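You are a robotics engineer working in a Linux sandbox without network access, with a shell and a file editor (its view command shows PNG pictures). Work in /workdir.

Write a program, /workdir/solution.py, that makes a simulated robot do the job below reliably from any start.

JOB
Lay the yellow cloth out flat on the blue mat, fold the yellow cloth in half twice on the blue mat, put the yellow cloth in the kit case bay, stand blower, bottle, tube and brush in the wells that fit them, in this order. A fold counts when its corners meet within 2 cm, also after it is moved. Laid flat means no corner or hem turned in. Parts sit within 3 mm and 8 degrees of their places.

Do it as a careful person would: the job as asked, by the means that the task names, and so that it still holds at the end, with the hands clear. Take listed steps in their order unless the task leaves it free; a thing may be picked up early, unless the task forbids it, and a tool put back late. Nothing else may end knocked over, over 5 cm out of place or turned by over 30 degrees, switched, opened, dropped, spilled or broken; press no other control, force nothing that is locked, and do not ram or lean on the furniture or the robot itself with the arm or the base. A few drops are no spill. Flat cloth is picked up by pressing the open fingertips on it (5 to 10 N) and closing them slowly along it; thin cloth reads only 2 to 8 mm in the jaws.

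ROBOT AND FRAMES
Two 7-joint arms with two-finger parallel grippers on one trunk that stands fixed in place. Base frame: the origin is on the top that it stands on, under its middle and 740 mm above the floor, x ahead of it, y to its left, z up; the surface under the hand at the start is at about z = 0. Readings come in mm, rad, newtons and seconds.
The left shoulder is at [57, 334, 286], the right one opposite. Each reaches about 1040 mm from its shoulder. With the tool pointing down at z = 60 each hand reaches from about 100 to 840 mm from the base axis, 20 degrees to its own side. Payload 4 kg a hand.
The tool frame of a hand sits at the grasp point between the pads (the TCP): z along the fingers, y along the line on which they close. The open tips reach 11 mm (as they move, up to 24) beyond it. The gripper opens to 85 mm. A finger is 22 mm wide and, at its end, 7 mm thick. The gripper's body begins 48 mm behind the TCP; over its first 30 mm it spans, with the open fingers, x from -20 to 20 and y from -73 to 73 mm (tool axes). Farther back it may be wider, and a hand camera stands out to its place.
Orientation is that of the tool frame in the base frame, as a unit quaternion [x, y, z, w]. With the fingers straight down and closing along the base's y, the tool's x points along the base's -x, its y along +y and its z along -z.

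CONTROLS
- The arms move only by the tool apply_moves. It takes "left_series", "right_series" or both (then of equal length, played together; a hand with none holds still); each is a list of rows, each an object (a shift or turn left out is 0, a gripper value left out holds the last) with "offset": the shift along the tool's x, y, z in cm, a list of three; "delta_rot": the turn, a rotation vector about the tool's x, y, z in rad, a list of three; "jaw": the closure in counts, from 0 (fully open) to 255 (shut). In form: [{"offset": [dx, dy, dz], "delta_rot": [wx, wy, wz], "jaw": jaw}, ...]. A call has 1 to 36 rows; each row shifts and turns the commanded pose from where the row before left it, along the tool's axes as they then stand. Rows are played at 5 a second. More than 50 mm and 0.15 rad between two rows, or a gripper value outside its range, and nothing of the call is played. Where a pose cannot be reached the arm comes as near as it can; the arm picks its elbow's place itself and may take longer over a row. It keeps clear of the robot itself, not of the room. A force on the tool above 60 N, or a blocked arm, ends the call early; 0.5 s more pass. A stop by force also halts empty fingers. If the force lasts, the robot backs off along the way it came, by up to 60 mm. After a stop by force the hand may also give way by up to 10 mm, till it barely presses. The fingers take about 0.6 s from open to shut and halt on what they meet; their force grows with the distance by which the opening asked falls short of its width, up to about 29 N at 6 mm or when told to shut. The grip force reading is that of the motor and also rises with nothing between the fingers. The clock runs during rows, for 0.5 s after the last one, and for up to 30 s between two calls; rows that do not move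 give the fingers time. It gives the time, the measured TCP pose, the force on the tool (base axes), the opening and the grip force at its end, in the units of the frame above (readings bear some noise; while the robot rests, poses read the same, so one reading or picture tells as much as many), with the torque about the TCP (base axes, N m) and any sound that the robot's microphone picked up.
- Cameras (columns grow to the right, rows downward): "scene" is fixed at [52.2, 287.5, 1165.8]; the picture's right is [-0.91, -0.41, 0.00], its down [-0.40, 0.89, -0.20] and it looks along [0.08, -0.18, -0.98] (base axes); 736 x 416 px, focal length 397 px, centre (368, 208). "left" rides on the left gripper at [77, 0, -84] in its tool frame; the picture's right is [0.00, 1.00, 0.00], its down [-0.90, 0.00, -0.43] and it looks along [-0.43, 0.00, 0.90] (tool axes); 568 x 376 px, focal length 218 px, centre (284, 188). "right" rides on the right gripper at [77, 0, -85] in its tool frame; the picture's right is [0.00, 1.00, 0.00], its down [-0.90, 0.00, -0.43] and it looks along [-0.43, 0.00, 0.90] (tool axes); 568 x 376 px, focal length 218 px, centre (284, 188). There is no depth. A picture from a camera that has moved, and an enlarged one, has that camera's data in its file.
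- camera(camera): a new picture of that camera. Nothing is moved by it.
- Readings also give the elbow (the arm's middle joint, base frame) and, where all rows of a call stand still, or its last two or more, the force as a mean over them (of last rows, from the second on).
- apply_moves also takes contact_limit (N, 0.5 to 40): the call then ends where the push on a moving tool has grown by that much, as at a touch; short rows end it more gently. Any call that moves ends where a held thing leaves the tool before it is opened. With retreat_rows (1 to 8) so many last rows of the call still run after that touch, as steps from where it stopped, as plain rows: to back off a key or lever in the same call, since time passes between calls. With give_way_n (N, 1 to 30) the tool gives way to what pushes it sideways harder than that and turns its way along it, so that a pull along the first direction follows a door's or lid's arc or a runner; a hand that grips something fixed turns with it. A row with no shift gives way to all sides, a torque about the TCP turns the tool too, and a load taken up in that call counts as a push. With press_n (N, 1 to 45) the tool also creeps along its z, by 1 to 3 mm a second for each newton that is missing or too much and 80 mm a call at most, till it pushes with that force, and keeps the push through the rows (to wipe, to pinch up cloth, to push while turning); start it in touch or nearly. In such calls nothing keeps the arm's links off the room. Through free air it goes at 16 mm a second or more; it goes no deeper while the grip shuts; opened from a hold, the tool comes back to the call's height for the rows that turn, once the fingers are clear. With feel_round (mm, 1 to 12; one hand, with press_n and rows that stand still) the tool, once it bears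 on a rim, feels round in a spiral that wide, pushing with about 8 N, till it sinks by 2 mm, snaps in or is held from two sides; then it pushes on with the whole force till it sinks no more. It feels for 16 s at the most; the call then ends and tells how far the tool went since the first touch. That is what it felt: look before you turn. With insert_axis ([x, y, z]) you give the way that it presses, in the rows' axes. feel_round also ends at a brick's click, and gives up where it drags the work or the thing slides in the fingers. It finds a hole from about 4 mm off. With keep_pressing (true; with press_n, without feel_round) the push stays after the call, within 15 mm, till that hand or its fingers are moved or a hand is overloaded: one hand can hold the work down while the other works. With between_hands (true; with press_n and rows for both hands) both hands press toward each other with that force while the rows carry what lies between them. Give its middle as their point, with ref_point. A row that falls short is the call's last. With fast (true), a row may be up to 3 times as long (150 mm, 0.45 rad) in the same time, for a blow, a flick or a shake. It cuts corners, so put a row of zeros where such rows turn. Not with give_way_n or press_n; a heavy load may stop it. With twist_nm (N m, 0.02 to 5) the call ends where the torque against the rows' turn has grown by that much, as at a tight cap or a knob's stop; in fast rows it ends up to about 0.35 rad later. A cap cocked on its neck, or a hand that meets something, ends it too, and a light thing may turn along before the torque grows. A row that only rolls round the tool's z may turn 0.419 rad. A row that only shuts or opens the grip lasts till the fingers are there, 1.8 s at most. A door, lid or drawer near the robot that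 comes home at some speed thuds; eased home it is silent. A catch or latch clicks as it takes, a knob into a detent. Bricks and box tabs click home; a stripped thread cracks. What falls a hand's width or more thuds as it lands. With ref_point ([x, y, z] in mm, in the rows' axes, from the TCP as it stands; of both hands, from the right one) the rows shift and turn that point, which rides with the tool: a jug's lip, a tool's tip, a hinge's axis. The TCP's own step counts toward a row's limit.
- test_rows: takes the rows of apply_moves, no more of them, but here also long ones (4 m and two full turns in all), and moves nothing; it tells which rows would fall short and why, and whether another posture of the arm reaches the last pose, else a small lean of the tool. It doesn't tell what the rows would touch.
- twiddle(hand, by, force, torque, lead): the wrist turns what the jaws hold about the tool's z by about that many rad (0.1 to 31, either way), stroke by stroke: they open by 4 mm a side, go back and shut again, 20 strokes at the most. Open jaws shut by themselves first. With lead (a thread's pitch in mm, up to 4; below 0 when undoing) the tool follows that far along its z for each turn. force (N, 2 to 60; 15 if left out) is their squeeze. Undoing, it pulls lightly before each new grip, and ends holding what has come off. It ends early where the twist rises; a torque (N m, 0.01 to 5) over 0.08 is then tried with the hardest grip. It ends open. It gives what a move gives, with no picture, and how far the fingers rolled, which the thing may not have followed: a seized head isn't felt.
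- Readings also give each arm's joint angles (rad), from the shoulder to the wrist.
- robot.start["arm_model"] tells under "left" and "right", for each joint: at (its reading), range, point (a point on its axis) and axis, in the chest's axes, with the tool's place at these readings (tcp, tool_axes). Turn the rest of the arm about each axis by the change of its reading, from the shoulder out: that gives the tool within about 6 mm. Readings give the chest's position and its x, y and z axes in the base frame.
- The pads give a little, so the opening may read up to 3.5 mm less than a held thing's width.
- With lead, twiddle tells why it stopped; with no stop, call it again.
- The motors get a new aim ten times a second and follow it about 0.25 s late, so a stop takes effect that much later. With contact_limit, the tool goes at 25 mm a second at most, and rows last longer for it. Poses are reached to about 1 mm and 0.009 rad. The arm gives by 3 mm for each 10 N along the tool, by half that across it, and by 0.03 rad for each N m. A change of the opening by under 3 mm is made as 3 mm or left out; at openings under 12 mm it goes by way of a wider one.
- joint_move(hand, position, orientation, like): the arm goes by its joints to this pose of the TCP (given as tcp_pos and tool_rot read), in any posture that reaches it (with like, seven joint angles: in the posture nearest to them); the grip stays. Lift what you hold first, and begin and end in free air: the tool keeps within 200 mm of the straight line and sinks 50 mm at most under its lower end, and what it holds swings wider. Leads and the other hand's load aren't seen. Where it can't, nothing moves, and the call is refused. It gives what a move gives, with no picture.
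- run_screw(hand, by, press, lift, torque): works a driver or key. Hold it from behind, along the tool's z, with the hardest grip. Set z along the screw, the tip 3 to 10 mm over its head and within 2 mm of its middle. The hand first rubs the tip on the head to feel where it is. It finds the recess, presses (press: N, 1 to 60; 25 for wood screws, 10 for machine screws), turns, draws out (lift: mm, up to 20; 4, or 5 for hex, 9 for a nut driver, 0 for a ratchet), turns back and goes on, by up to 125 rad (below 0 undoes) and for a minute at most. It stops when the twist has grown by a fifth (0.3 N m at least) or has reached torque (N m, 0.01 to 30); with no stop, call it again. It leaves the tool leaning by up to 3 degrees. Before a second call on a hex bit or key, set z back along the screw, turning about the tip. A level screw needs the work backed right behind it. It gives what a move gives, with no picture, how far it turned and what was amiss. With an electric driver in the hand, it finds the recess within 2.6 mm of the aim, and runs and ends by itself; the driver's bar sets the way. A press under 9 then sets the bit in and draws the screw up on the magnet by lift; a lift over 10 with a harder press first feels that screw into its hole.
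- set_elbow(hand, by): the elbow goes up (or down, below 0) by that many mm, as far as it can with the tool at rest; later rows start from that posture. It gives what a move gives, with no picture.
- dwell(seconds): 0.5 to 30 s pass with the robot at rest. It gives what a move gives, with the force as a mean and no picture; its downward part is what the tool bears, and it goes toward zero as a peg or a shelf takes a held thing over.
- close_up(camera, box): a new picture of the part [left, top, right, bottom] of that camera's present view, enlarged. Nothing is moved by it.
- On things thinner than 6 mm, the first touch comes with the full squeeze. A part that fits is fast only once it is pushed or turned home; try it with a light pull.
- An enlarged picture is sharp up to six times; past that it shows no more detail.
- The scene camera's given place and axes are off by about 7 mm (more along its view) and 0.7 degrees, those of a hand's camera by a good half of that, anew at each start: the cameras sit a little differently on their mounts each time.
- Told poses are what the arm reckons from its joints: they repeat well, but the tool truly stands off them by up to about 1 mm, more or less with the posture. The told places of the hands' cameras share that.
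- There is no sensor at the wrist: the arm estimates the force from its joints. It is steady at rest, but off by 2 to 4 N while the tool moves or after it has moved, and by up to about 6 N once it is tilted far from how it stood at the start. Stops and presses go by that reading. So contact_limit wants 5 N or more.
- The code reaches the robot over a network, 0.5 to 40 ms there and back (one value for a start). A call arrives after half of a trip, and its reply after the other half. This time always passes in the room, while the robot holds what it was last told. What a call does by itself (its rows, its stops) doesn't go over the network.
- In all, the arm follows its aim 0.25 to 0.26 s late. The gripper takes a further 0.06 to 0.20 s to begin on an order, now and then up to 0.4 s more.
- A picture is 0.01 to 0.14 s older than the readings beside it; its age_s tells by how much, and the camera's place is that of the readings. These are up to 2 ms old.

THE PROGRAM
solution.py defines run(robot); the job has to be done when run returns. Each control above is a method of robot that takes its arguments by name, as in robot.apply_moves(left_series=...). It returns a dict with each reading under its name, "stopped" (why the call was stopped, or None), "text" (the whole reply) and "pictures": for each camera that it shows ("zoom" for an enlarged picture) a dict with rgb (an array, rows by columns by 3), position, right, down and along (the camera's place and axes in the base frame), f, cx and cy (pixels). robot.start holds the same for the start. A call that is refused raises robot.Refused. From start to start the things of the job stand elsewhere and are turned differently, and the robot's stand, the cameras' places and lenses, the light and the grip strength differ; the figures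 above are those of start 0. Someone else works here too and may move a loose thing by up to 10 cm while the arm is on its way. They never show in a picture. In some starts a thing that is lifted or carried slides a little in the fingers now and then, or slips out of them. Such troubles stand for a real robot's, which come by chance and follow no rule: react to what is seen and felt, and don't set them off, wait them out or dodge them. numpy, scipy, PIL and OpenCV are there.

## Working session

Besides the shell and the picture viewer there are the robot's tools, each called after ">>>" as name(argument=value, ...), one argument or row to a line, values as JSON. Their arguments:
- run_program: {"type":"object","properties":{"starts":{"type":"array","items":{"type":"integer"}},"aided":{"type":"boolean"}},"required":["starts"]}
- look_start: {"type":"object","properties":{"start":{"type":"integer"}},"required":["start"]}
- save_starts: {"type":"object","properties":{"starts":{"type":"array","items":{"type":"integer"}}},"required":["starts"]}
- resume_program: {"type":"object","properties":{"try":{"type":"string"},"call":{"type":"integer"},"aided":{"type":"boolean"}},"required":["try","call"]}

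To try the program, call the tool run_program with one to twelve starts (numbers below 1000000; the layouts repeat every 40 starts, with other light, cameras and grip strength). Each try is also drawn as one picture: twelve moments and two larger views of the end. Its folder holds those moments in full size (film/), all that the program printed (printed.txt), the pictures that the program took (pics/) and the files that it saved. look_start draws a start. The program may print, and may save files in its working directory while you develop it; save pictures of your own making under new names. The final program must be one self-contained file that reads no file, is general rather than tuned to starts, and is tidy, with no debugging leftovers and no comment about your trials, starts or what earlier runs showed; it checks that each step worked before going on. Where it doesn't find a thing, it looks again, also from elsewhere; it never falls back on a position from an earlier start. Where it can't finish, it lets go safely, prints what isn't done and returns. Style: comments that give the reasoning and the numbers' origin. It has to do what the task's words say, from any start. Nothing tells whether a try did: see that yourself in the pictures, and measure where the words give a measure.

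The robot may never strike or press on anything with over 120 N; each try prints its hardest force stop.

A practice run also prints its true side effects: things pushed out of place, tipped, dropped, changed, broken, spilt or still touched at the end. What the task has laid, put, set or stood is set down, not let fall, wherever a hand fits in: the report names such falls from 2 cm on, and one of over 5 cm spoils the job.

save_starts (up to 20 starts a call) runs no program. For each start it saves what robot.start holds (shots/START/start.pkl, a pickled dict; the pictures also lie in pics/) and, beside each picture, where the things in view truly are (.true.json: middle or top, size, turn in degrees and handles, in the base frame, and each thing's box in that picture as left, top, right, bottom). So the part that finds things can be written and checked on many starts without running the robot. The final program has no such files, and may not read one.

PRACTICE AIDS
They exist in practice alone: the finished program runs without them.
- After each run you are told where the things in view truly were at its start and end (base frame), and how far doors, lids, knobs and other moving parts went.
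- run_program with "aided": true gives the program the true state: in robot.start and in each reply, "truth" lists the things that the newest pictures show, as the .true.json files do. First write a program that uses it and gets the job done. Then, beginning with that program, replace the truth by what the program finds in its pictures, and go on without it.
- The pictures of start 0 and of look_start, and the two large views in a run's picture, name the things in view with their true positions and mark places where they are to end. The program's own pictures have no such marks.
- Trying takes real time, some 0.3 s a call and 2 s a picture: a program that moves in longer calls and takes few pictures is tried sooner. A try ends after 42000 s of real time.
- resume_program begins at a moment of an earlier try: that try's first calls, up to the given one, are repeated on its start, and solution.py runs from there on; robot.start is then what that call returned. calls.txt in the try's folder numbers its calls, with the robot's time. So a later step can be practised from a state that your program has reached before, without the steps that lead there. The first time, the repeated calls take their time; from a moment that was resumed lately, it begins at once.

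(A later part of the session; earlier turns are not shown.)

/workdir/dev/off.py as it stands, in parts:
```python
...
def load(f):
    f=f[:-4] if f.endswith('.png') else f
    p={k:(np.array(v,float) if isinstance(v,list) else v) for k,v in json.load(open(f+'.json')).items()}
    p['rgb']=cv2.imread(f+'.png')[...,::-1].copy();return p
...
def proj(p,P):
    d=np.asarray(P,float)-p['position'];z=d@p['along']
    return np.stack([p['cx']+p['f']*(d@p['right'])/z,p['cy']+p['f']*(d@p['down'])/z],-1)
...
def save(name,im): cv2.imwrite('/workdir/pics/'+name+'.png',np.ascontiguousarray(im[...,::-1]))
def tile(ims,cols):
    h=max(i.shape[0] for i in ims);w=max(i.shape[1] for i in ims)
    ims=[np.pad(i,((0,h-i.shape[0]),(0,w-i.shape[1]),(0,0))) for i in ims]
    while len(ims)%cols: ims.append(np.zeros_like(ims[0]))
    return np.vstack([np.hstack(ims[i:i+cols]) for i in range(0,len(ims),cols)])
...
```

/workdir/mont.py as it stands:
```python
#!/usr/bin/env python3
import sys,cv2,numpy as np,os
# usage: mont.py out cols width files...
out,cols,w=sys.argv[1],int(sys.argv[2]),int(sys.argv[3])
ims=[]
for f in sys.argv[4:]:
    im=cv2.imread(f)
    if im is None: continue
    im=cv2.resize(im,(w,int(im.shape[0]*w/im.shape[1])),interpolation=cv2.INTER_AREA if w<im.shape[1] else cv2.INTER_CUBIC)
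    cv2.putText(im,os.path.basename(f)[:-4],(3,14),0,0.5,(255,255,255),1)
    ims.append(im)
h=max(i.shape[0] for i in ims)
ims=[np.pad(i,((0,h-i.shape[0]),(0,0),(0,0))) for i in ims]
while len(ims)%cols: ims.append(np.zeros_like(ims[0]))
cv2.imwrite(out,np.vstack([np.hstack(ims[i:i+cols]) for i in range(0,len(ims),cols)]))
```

>>> run_program(
  starts=[6,20,19,9,14,22,4,18],
  aided=true,
)

```text
start 6: the program crashed; ended at 143 s after 99 calls; force stops 0; side effects: none; picture: runs/013_start6/film.png
truly, at the start (base frame, mm): yellow cloth middle [315.0, 42.0, 19.0], its own corners [[336.0, -80.0, 13.0], [301.0, 7.0, 1.0], [380.0, 123.0, 1.0], [253.0, 9.0, 11.0]], 22% lying open; blue mat top [235.0, 60.0, 0.0], turned 90.0 degrees; kit case bay top [377.0, 360.0, 4.0], turned 90.0 degrees; air blower middle [221.0, -201.0, 58.0], turned -140.0 degrees; lens fluid bottle middle [385.0, -224.0, 40.0], turned -7.0 degrees; swab tube middle [321.0, -176.0, 40.0], turned 85.0 degrees; lens brush middle [290.0, -248.0, 37.0], turned 128.0 degrees; kit case middle [345.0, 360.0, 14.0], turned 90.0 degrees
truly, at the end (base frame, mm): yellow cloth middle [276.0, 73.0, 12.0], its own corners [[335.0, -14.0, 4.0], [213.0, -48.0, 1.0], [248.0, 95.0, 4.0], [341.0, 174.0, 8.0]], 47% lying open; blue mat top [235.0, 60.0, 0.0], turned 90.0 degrees; kit case bay top [377.0, 360.0, 4.0], turned 90.0 degrees; air blower middle [221.0, -201.0, 58.0], turned -140.0 degrees; lens fluid bottle middle [385.0, -224.0, 40.0], turned -7.0 degrees; swab tube middle [321.0, -176.0, 40.0], turned 85.0 degrees; lens brush middle [290.0, -248.0, 37.0], turned 128.0 degrees; kit case middle [345.0, 360.0, 14.0], turned 90.0 degrees
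truly, parts that move: brown shipping box lid flap turns from 90 (shut) to 0 (open) degrees: 0 at the start, 0 to 0 on the way, 0 at the end; brown shipping box lid turns from 90 (shut) to 0 (open) degrees: 0 at the start, 0 to 0 on the way, 0 at the end; brown shipping box right lid wing turns from 90 (shut) to 0 (open) degrees: 0 at the start, 0 to 0 on the way, 0 at the end; brown shipping box left lid wing turns from 90 (shut) to 0 (open) degrees: 0 at the start, 0 to 0 on the way, 0 at the end
VARIANT 1
#30 22s area 0.20
#35 31s pinch {'left': (2.0, 8.5)}
#50 53s area 0.24
#55 66s pinch {'left': (6.8, 10.5)}
[#57 73s] ['right hand out of reach, approached as far as the arm can: row 5 (row 5: joint 1, 6 at its end (1 is at the shoulder); short by 17.0 mm and 0.14 rad)']
#70 87s area 0.25
#70 87s spread 101 dir 0 turn 39 swing 51 facing (1, 1) leans (35, 20) (28, 28)
#73 100s pinch {'left': (1.6, 6.5), 'right': (5.6, 9.9)}
#86 119s area 0.41
#86 119s spread 96 dir 90 turn 10 swing -10 facing (-1, 1) leans (0, 35) (-10, 42)
#89 129s pinch {'left': (1.6, 5.7), 'right': (1.6, 4.9)}
[#92 141s] ['right hand out of reach, approached as far as the arm can: row 12 (row 12: the arm would meet the other arm; short by 13.0 mm and 0.0 rad)']
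#92 141s TROUBLE a move ended early: right hand out of reach, approached as far as the arm can: row 12 (row 12: the arm would meet the other arm; short by 13.0 mm and 0.0 rad)
Traceback (most recent call last):
  File "solution.py", line 1108, in run
    o=c.look();log(f'area {o.area/9e4:.2f}')
  File "solution.py", line 930, in look
    self.site.travel(self.site.lookout(self.middle - [20, 0], stagger))
    ~~~~~~~~~~~~~~~~^^^^^^^^^^^^^^^^^^^^^^^^^^^^^^^^^^^^^^^^^^^^^^^^^^^
  File "solution.py", line 737, in travel
    raise Trouble("no clear way was found for the hands")
<run_path>.Trouble: no clear way was found for the hands

start 20: the program ran to its end; ended at 156 s after 110 calls; force stops 0; side effects: none; picture: runs/013_start20/film.png
truly, at the start (base frame, mm): yellow cloth middle [283.0, 7.0, 20.0], its own corners [[276.0, -119.0, 11.0], [251.0, -23.0, 7.0], [356.0, 127.0, 3.0], [249.0, -24.0, 64.0]], 21% lying open; blue mat top [235.0, 60.0, 0.0], turned 90.0 degrees; kit case bay top [377.0, 360.0, 4.0], turned 90.0 degrees; air blower middle [337.0, -204.0, 58.0], turned 3.0 degrees; lens fluid bottle middle [212.0, -262.0, 40.0], turned -123.0 degrees; swab tube middle [339.0, -299.0, 40.0], turned -65.0 degrees; lens brush middle [266.0, -268.0, 37.0], turned 57.0 degrees; kit case middle [345.0, 360.0, 14.0], turned 90.0 degrees
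truly, at the end (base frame, mm): yellow cloth middle [225.0, 26.0, 14.0], its own corners [[201.0, 5.0, 14.0], [162.0, -20.0, 1.0], [354.0, 116.0, 1.0], [328.0, -15.0, 1.0]], 24% lying open; blue mat top [235.0, 60.0, 0.0], turned 90.0 degrees; kit case bay top [377.0, 360.0, 4.0], turned 90.0 degrees; air blower middle [337.0, -204.0, 58.0], turned 3.0 degrees; lens fluid bottle middle [212.0, -262.0, 40.0], turned -123.0 degrees; swab tube middle [339.0, -299.0, 40.0], turned -65.0 degrees; lens brush middle [266.0, -268.0, 37.0], turned 57.0 degrees; kit case middle [345.0, 360.0, 14.0], turned 90.0 degrees
truly, parts that move: brown shipping box lid flap turns from 90 (shut) to 0 (open) degrees: 0 at the start, 0 to 0 on the way, 0 at the end; brown shipping box lid turns from 90 (shut) to 0 (open) degrees: 0 at the start, 0 to 0 on the way, 0 at the end; brown shipping box right lid wing turns from 90 (shut) to 0 (open) degrees: 0 at the start, 0 to 0 on the way, 0 at the end; brown shipping box left lid wing turns from 90 (shut) to 0 (open) degrees: 0 at the start, 0 to 0 on the way, 0 at the end
VARIANT 0
#30 22s area 0.19
#35 31s pinch {'right': (2.0, 7.3)}
#50 53s area 0.29
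#55 64s pinch {'left': (2.3, 5.8)}
#70 88s area 0.18
#75 97s pinch {'right': (7.9, 6.2)}
[#77 105s] ['the left upper arm leant on something, up to 56 N', 'hardest press of base, trunk or arm so far: 53 N', 'stopped in row 10 (left hand): the arm was blocked (upper arm on something outside); the commanded pose is now the measured one']
[#79 108s] ['the left upper arm leant on something, up to 7 N', 'hardest press of base, trunk or arm so far: 53 N']
[#80 114s] ['hardest press of base, trunk or arm so far: 53 N']
[#82 118s] ['hardest press of base, trunk or arm so far: 53 N']
[#88 120s] ['hardest press of base, trunk or arm so far: 53 N']
#90 120s area 0.23
[#92 122s] ['hardest press of base, trunk or arm so far: 53 N']
[#94 125s] ['hardest press of base, trunk or arm so far: 53 N']
[#95 134s] ['hardest press of base, trunk or arm so far: 53 N']
#95 134s pinch {'left': (5.3, 10.4)}
[#96 138s] ['hardest press of base, trunk or arm so far: 53 N']
[#97 141s] ['hardest press of base, trunk or arm so far: 53 N']
[#99 144s] ['hardest press of base, trunk or arm so far: 53 N']
[#100 150s] ['hardest press of base, trunk or arm so far: 53 N']
[#102 154s] ['hardest press of base, trunk or arm so far: 53 N']
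[#108 156s] ['hardest press of base, trunk or arm so far: 53 N']
#110 156s area 0.22
['[-65,465,665]', '[204,-531,627]']

start 19: the program ran to its end; ended at 136 s after 106 calls; force stops 0; side effects: none; picture: runs/013_start19/film.png
truly, at the start (base frame, mm): yellow cloth middle [232.0, 46.0, 17.0], its own corners [[283.0, -97.0, 1.0], [231.0, 4.0, 1.0], [234.0, 138.0, 1.0], [238.0, 13.0, 49.0]], 24% lying open; blue mat top [235.0, 60.0, 0.0], turned 90.0 degrees; kit case bay top [377.0, 360.0, 4.0], turned 90.0 degrees; air blower middle [385.0, -205.0, 58.0], turned -162.0 degrees; lens fluid bottle middle [161.0, -302.0, 40.0], turned -24.0 degrees; swab tube middle [178.0, -149.0, 40.0], turned -163.0 degrees; lens brush middle [298.0, -253.0, 37.0], turned 70.0 degrees; kit case middle [345.0, 360.0, 14.0], turned 90.0 degrees
truly, at the end (base frame, mm): yellow cloth middle [267.0, 6.0, 10.0], its own corners [[170.0, 0.0, 1.0], [307.0, -30.0, 1.0], [332.0, 29.0, 1.0], [388.0, 22.0, 1.0]], 31% lying open; blue mat top [235.0, 60.0, 0.0], turned 90.0 degrees; kit case bay top [377.0, 360.0, 4.0], turned 90.0 degrees; air blower middle [385.0, -205.0, 58.0], turned -162.0 degrees; lens fluid bottle middle [161.0, -302.0, 40.0], turned -24.0 degrees; swab tube middle [178.0, -149.0, 40.0], turned -163.0 degrees; lens brush middle [298.0, -253.0, 37.0], turned 70.0 degrees; kit case middle [345.0, 360.0, 14.0], turned 90.0 degrees
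truly, parts that move: brown shipping box lid flap turns from 90 (shut) to 0 (open) degrees: 0 at the start, 0 to 0 on the way, 0 at the end; brown shipping box lid turns from 90 (shut) to 0 (open) degrees: 0 at the start, 0 to 0 on the way, 0 at the end; brown shipping box right lid wing turns from 90 (shut) to 0 (open) degrees: 0 at the start, 0 to 0 on the way, 0 at the end; brown shipping box left lid wing turns from 90 (shut) to 0 (open) degrees: 0 at the start, 0 to 0 on the way, 0 at the end
VARIANT 1
#30 22s area 0.22
#35 32s pinch {'right': (2.1, 8.8)}
#50 54s area 0.24
#55 64s pinch {'right': (9.2, 8.8)}
#70 85s area 0.25
#75 95s pinch {'left': (1.7, 7.5)}
#90 118s area 0.31
#95 127s pinch {'right': (0.0, 9.6)}
#106 136s area 0.32
['[-39,526,645]', '[231,-553,599]']

start 9: the program ran to its end; ended at 160 s after 110 calls; force stops 0; side effects: none; picture: runs/013_start9/film.png
truly, at the start (base frame, mm): yellow cloth middle [304.0, 16.0, 18.0], its own corners [[306.0, -109.0, 1.0], [266.0, -16.0, 11.0], [333.0, 63.0, 2.0], [362.0, 23.0, 50.0]], 22% lying open; blue mat top [235.0, 60.0, 0.0], turned 90.0 degrees; kit case bay top [377.0, 360.0, 4.0], turned 90.0 degrees; air blower middle [147.0, -138.0, 58.0], turned 155.0 degrees; lens fluid bottle middle [365.0, -323.0, 40.0], turned 116.0 degrees; swab tube middle [263.0, -244.0, 40.0], turned -110.0 degrees; lens brush middle [350.0, -198.0, 37.0], turned 56.0 degrees; kit case middle [345.0, 360.0, 14.0], turned 90.0 degrees
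truly, at the end (base frame, mm): yellow cloth middle [311.0, 19.0, 12.0], its own corners [[168.0, -60.0, 11.0], [261.0, 20.0, 1.0], [401.0, 27.0, 1.0], [249.0, -20.0, 1.0]], 27% lying open; blue mat top [235.0, 60.0, 0.0], turned 90.0 degrees; kit case bay top [377.0, 360.0, 4.0], turned 90.0 degrees; air blower middle [147.0, -138.0, 58.0], turned 155.0 degrees; lens fluid bottle middle [365.0, -323.0, 40.0], turned 116.0 degrees; swab tube middle [263.0, -244.0, 40.0], turned -110.0 degrees; lens brush middle [350.0, -198.0, 37.0], turned 56.0 degrees; kit case middle [345.0, 360.0, 14.0], turned 90.0 degrees
truly, parts that move: brown shipping box lid flap turns from 90 (shut) to 0 (open) degrees: 0 at the start, 0 to 0 on the way, 0 at the end; brown shipping box lid turns from 90 (shut) to 0 (open) degrees: 0 at the start, 0 to 0 on the way, 0 at the end; brown shipping box right lid wing turns from 90 (shut) to 0 (open) degrees: 0 at the start, 0 to 0 on the way, 0 at the end; brown shipping box left lid wing turns from 90 (shut) to 0 (open) degrees: 0 at the start, 0 to 0 on the way, 0 at the end
VARIANT 0
#30 23s area 0.22
#35 32s pinch {'right': (2.1, 3.7)}
#50 56s area 0.25
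#55 65s pinch {'left': (2.3, 9.2)}
#70 89s area 0.18
#75 103s pinch {'left': (5.2, 9.5)}
#90 126s area 0.28
#95 136s pinch {'left': (2.1, 3.6)}
#110 160s area 0.26
['[-61,467,665]', '[124,-407,695]']

start 14: the program ran to its end; ended at 156 s after 110 calls; force stops 0; side effects: none; picture: runs/013_start14/film.png
truly, at the start (base frame, mm): yellow cloth middle [241.0, 30.0, 20.0], its own corners [[245.0, -88.0, 1.0], [227.0, 0.0, 11.0], [276.0, 157.0, 1.0], [225.0, 10.0, 47.0]], 19% lying open; blue mat top [235.0, 60.0, 0.0], turned 90.0 degrees; kit case bay top [377.0, 360.0, 4.0], turned 90.0 degrees; air blower middle [390.0, -135.0, 58.0], turned 34.0 degrees; lens fluid bottle middle [441.0, -220.0, 40.0], turned 33.0 degrees; swab tube middle [324.0, -277.0, 40.0], turned 137.0 degrees; lens brush middle [232.0, -165.0, 37.0], turned 56.0 degrees; kit case middle [345.0, 360.0, 14.0], turned 90.0 degrees
truly, at the end (base frame, mm): yellow cloth middle [195.0, 83.0, 15.0], its own corners [[250.0, 54.0, 1.0], [116.0, 149.0, 1.0], [228.0, -27.0, 1.0], [209.0, 57.0, 35.0]], 20% lying open; blue mat top [235.0, 60.0, 0.0], turned 90.0 degrees; kit case bay top [377.0, 360.0, 4.0], turned 90.0 degrees; air blower middle [390.0, -135.0, 58.0], turned 34.0 degrees; lens fluid bottle middle [441.0, -220.0, 40.0], turned 33.0 degrees; swab tube middle [324.0, -277.0, 40.0], turned 137.0 degrees; lens brush middle [232.0, -165.0, 37.0], turned 56.0 degrees; kit case middle [345.0, 360.0, 14.0], turned 90.0 degrees
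truly, parts that move: brown shipping box lid flap turns from 90 (shut) to 0 (open) degrees: 0 at the start, 0 to 0 on the way, 0 at the end; brown shipping box lid turns from 90 (shut) to 0 (open) degrees: 0 at the start, 0 to 0 on the way, 0 at the end; brown shipping box right lid wing turns from 90 (shut) to 0 (open) degrees: 0 at the start, 0 to 0 on the way, 0 at the end; brown shipping box left lid wing turns from 90 (shut) to 0 (open) degrees: 0 at the start, 0 to 0 on the way, 0 at the end
VARIANT 1
#30 22s area 0.17
#35 31s pinch {'right': (1.5, 5.3)}
#50 54s area 0.21
#55 65s pinch {'right': (1.9, 6.3)}
#70 86s area 0.21
#75 100s pinch {'left': (8.4, 10.5)}
#90 125s area 0.15
#95 134s pinch {'right': (3.0, 13.9)}
#110 156s area 0.20
['[-51,246,683]', '[110,-244,695]']

start 22: the program ran to its end; ended at 154 s after 101 calls; force stops 0; side effects: none; picture: runs/013_start22/film.png
truly, at the start (base frame, mm): yellow cloth middle [237.0, 47.0, 20.0], its own corners [[214.0, -73.0, 1.0], [209.0, 23.0, 12.0], [309.0, 171.0, 1.0], [198.0, 21.0, 28.0]], 17% lying open; blue mat top [235.0, 60.0, 0.0], turned 90.0 degrees; kit case bay top [377.0, 360.0, 4.0], turned 90.0 degrees; air blower middle [314.0, -291.0, 58.0], turned 31.0 degrees; lens fluid bottle middle [206.0, -138.0, 40.0], turned 60.0 degrees; swab tube middle [307.0, -122.0, 40.0], turned -112.0 degrees; lens brush middle [395.0, -195.0, 37.0], turned 81.0 degrees; kit case middle [345.0, 360.0, 14.0], turned 90.0 degrees; brown shipping box lid flap middle [315.0, 643.0, 2.0], turned to 0.0 degrees (shut 90.0, open 0.0)
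truly, at the end (base frame, mm): yellow cloth middle [353.0, -13.0, 9.0], its own corners [[203.0, 95.0, 1.0], [349.0, -125.0, 6.0], [522.0, -68.0, 1.0], [447.0, 118.0, 1.0]], 54% lying open; blue mat top [235.0, 60.0, 0.0], turned 90.0 degrees; kit case bay top [377.0, 360.0, 4.0], turned 90.0 degrees; air blower middle [314.0, -291.0, 58.0], turned 31.0 degrees; lens fluid bottle middle [206.0, -138.0, 40.0], turned 60.0 degrees; swab tube middle [306.0, -122.0, 40.0], turned -111.0 degrees; lens brush middle [395.0, -195.0, 37.0], turned 81.0 degrees; kit case middle [345.0, 360.0, 14.0], turned 90.0 degrees
truly, parts that move: brown shipping box lid flap turns from 90 (shut) to 0 (open) degrees: 0 at the start, 0 to 0 on the way, 0 at the end; brown shipping box lid turns from 90 (shut) to 0 (open) degrees: 0 at the start, 0 to 0 on the way, 0 at the end; brown shipping box right lid wing turns from 90 (shut) to 0 (open) degrees: 0 at the start, 0 to 0 on the way, 0 at the end; brown shipping box left lid wing turns from 90 (shut) to 0 (open) degrees: 0 at the start, 0 to 0 on the way, 0 at the end
VARIANT 1
#30 23s area 0.15
#35 33s pinch {'left': (1.9, 10.9)}
#50 56s area 0.22
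#55 70s pinch {'right': (8.5, 10.5)}
#70 92s area 0.30
#70 92s spread 155 dir 180 turn 125 swing -35 facing (1, -1) leans (-10, 20) (10, 10)
#73 106s pinch {'left': (1.1, 6.6), 'right': (6.7, 5.4)}
#86 129s area 0.54
#86 129s spread 143 dir 90 turn 4 swing -4 facing (-1, 1) leans (0, 20) (0, 20)
#89 145s pinch {'left': (7.8, 6.9), 'right': (1.5, 5.3)}
[#90 146s] ['stopped in row 2 (left hand): the held thing left the tool; the commanded pose is now the measured one']
#90 146s TROUBLE a move ended early: stopped in row 2 (left hand): the held thing left the tool; the commanded pose is now the measured one
#101 154s area 0.57
['[-76,408,677]', '[248,-556,587]']

start 4: the program ran to its end; ended at 166 s after 110 calls; force stops 0; side effects: none; picture: runs/013_start4/film.png
truly, at the start (base frame, mm): yellow cloth middle [285.0, 27.0, 18.0], its own corners [[267.0, -112.0, 1.0], [261.0, 0.0, 1.0], [373.0, 108.0, 1.0], [237.0, 2.0, 38.0]], 22% lying open; blue mat top [235.0, 60.0, 0.0], turned 90.0 degrees; kit case bay top [377.0, 360.0, 4.0], turned 90.0 degrees; air blower middle [192.0, -271.0, 58.0], turned -70.0 degrees; lens fluid bottle middle [250.0, -170.0, 40.0], turned -110.0 degrees; swab tube middle [285.0, -221.0, 40.0], turned -170.0 degrees; lens brush middle [298.0, -118.0, 37.0], turned 76.0 degrees; kit case middle [345.0, 360.0, 14.0], turned 90.0 degrees
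truly, at the end (base frame, mm): yellow cloth middle [261.0, 28.0, 16.0], its own corners [[153.0, 149.0, 8.0], [258.0, 29.0, 1.0], [355.0, 17.0, 5.0], [290.0, 60.0, 23.0]], 26% lying open; blue mat top [235.0, 60.0, 0.0], turned 90.0 degrees; kit case bay top [377.0, 360.0, 4.0], turned 90.0 degrees; air blower middle [192.0, -271.0, 58.0], turned -70.0 degrees; lens fluid bottle middle [250.0, -170.0, 40.0], turned -110.0 degrees; swab tube middle [285.0, -221.0, 40.0], turned -170.0 degrees; lens brush middle [298.0, -118.0, 37.0], turned 76.0 degrees; kit case middle [345.0, 360.0, 14.0], turned 90.0 degrees
truly, parts that move: brown shipping box lid flap turns from 90 (shut) to 0 (open) degrees: 0 at the start, 0 to 0 on the way, 0 at the end; brown shipping box lid turns from 90 (shut) to 0 (open) degrees: 0 at the start, 0 to 0 on the way, 0 at the end; brown shipping box right lid wing turns from 90 (shut) to 0 (open) degrees: 0 at the start, 0 to 0 on the way, 0 at the end; brown shipping box left lid wing turns from 90 (shut) to 0 (open) degrees: 0 at the start, 0 to 0 on the way, 0 at the end
VARIANT 1
#30 22s area 0.21
#35 36s pinch {'right': (2.1, 4.5)}
#50 58s area 0.30
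#55 78s pinch {'left': (2.1, 5.3)}
#70 100s area 0.31
#75 110s pinch {'left': (2.1, 6.0)}
#90 133s area 0.27
#95 143s pinch {'right': (2.1, 4.3)}
#110 166s area 0.26
['[-39,521,648]', '[107,-334,704]']

start 18: the program ran to its end; ended at 165 s after 110 calls; force stops 0; side effects: none; picture: runs/013_start18/film.png
truly, at the start (base frame, mm): yellow cloth middle [199.0, 33.0, 16.0], its own corners [[263.0, -73.0, 18.0], [191.0, -13.0, 6.0], [246.0, 148.0, 3.0], [133.0, -23.0, 1.0]], 27% lying open; blue mat top [185.0, 60.0, 0.0], turned 90.0 degrees; kit case bay top [327.0, 360.0, 4.0], turned 90.0 degrees; air blower middle [220.0, -304.0, 58.0], turned -134.0 degrees; lens fluid bottle middle [309.0, -195.0, 40.0], turned 100.0 degrees; swab tube middle [293.0, -273.0, 40.0], turned 168.0 degrees; lens brush middle [365.0, -194.0, 37.0], turned 74.0 degrees; kit case middle [295.0, 360.0, 14.0], turned 90.0 degrees
truly, at the end (base frame, mm): yellow cloth middle [224.0, 25.0, 17.0], its own corners [[367.0, -44.0, 11.0], [208.0, -74.0, 5.0], [154.0, -38.0, 5.0], [282.0, 69.0, 4.0]], 28% lying open; blue mat top [185.0, 60.0, 0.0], turned 90.0 degrees; kit case bay top [327.0, 360.0, 4.0], turned 90.0 degrees; air blower middle [220.0, -304.0, 58.0], turned -134.0 degrees; lens fluid bottle middle [309.0, -195.0, 40.0], turned 100.0 degrees; swab tube middle [293.0, -273.0, 40.0], turned 168.0 degrees; lens brush middle [365.0, -194.0, 37.0], turned 74.0 degrees; kit case middle [295.0, 360.0, 14.0], turned 90.0 degrees
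truly, parts that move: brown shipping box lid flap turns from 90 (shut) to 0 (open) degrees: 0 at the start, 0 to 0 on the way, 0 at the end; brown shipping box lid turns from 90 (shut) to 0 (open) degrees: 0 at the start, 0 to 0 on the way, 0 at the end; brown shipping box right lid wing turns from 90 (shut) to 0 (open) degrees: 0 at the start, 0 to 0 on the way, 0 at the end; brown shipping box left lid wing turns from 90 (shut) to 0 (open) degrees: 0 at the start, 0 to 0 on the way, 0 at the end
VARIANT 0
#30 22s area 0.27
#35 37s pinch {'right': (2.5, 6.3)}
#50 59s area 0.25
#55 69s pinch {'left': (2.5, 2.6)}
#70 94s area 0.22
#75 110s pinch {'left': (1.9, 4.1)}
#90 132s area 0.22
#95 143s pinch {'left': (1.9, 3.4)}
#110 165s area 0.28
['[11,620,587]', '[61,-351,706]']
```

```bash
cd /workdir; ./mont.py pics/a.png 5 380 $(for s in 6 19 22 4 9; do for k in 0 1 2 3 4; do f=runs/013_start$s/o$k.png; [ -f $f ] && echo $f || echo runs/013_start$s/o0.png; done; done)
```

```text
(no output)
```

View /workdir/pics/a.png

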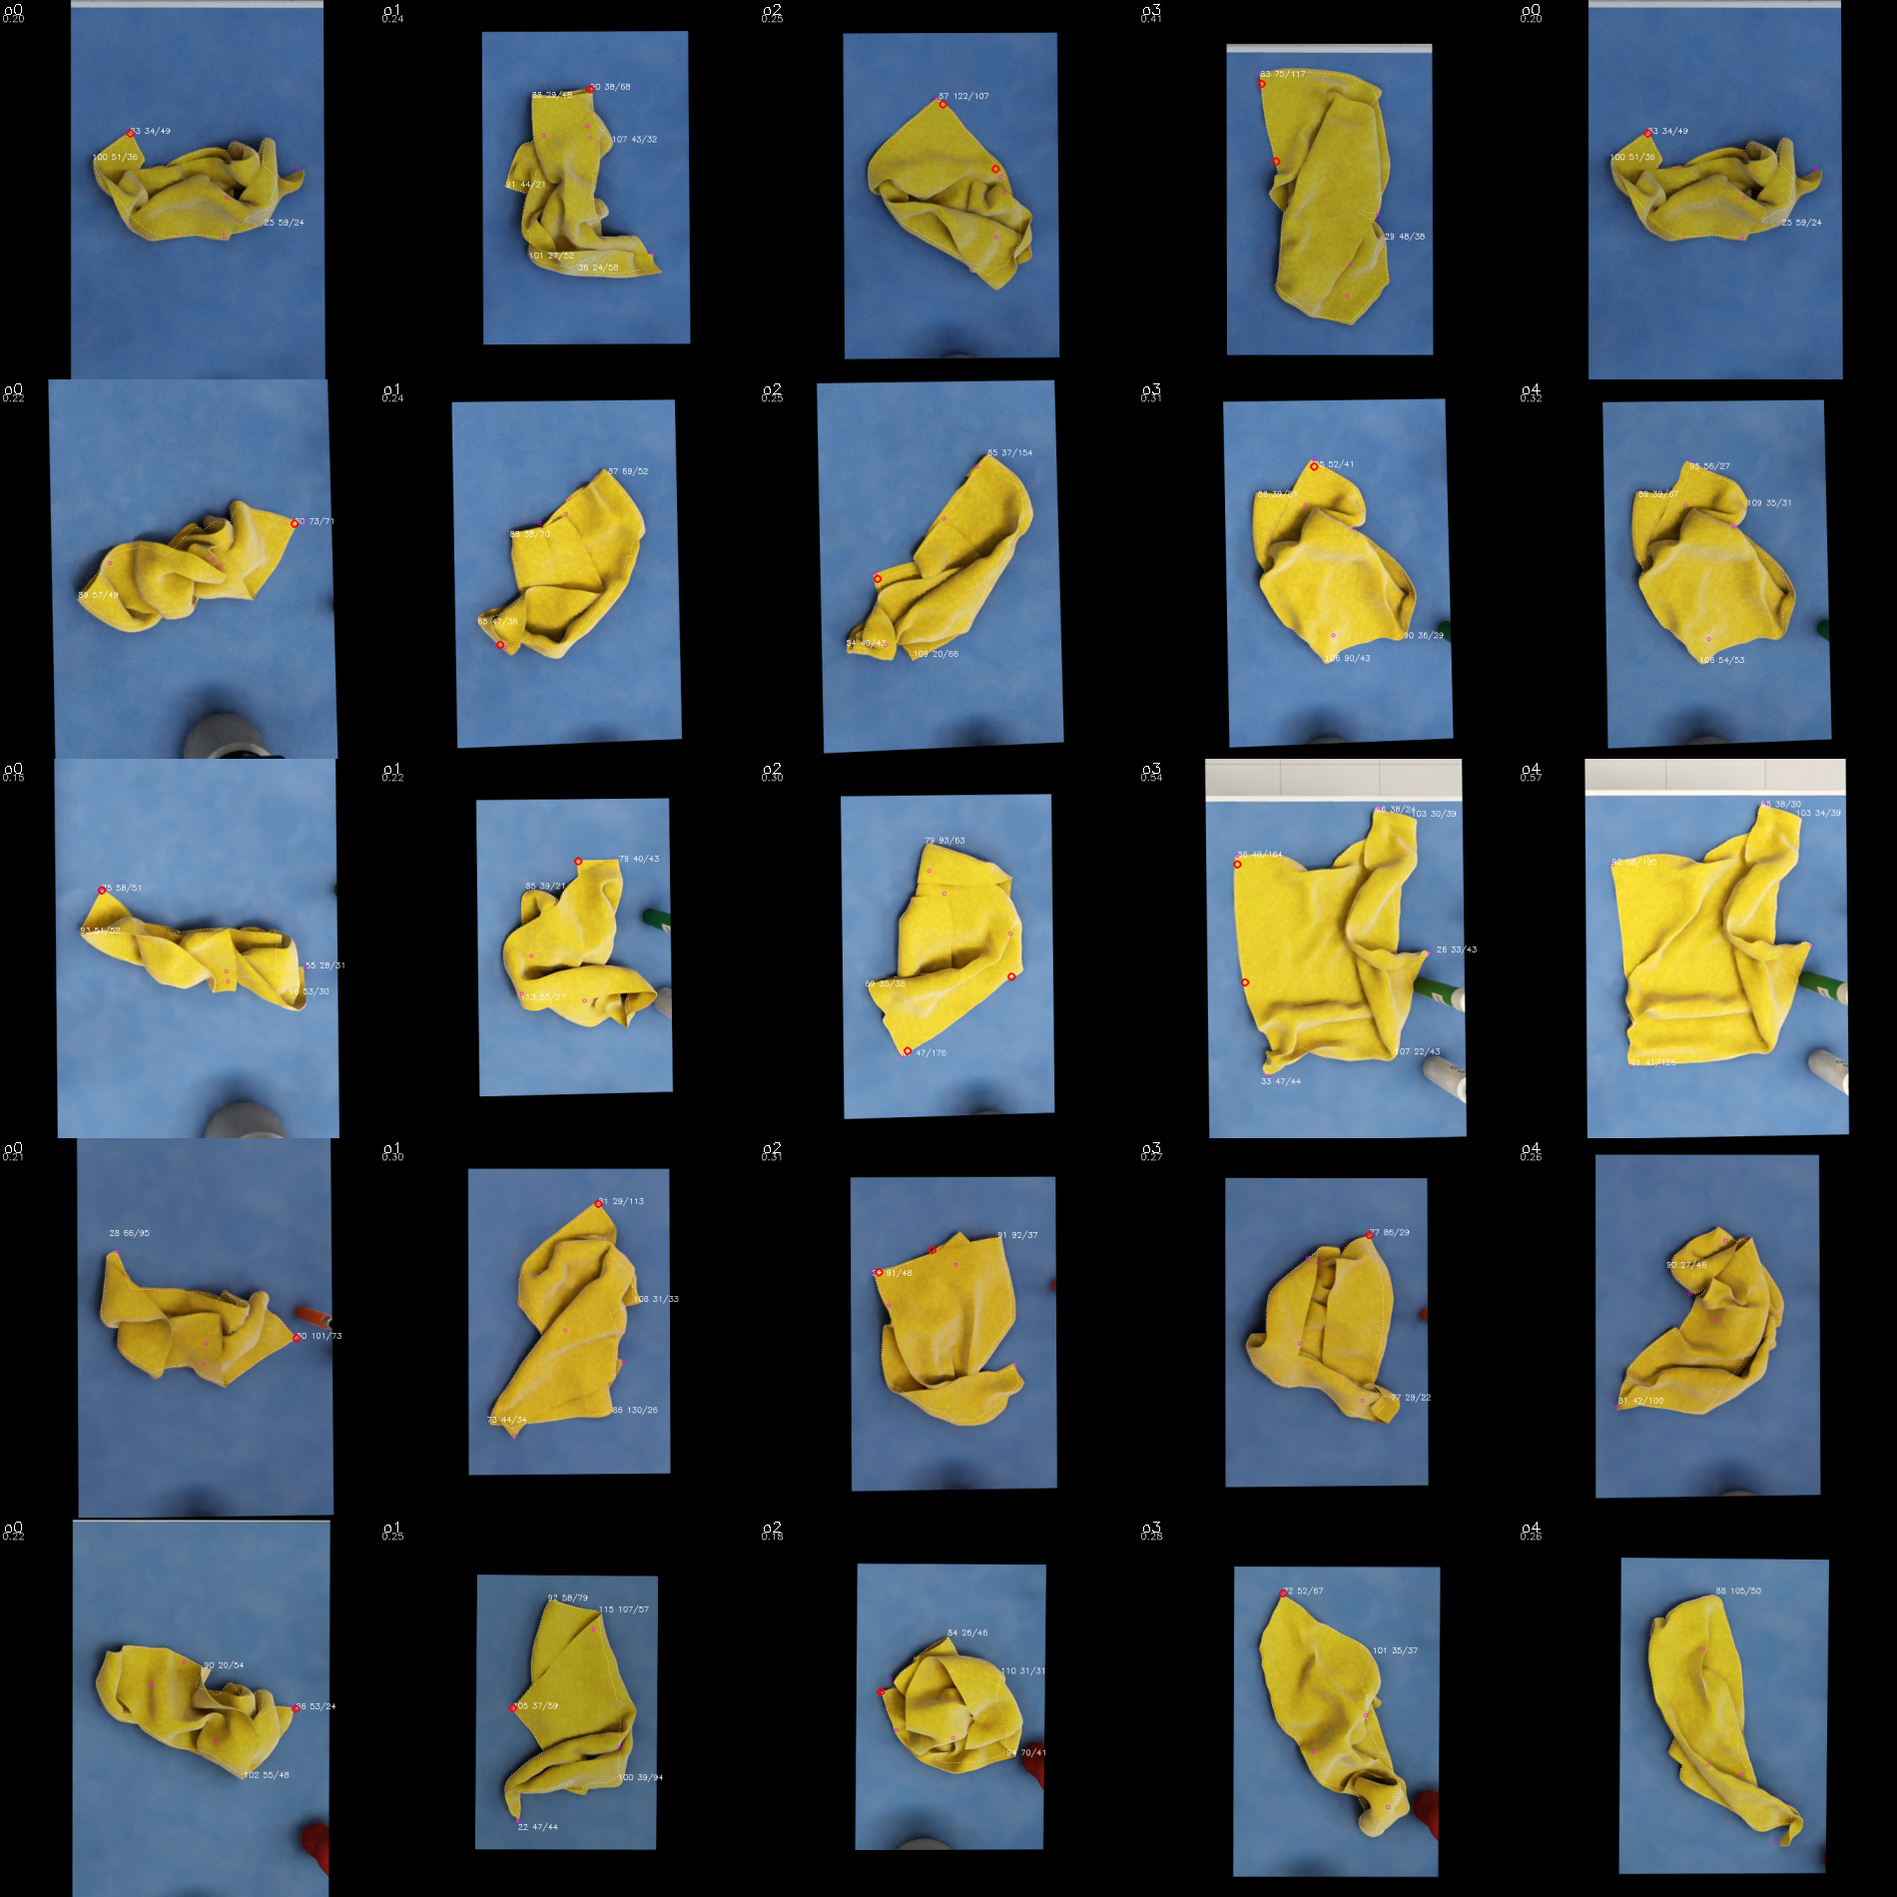

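```bash
cd /workdir; cat > dev/t3.py <<'EOF'
from off import *
import sys
ims=[]
for s in[6,19,22,4,9,14,18,20]:
    for f in sorted(glob.glob(f'/workdir/runs/013_start{s}/pics/*[th].png')):
        p=load(f)
        if abs(p['along'][2])<.75 and p['position'][2]<900:
            im=p['rgb'][:,134:434].copy();cv2.putText(im,f'{s} {f[-13:-4]}',(3,14),0,.5,(255,0,0),1);ims.append(im)
save('a',tile(ims[:24],6));print(len(ims))
EOF
cd dev; python3 t3.py
```

```text
26
```

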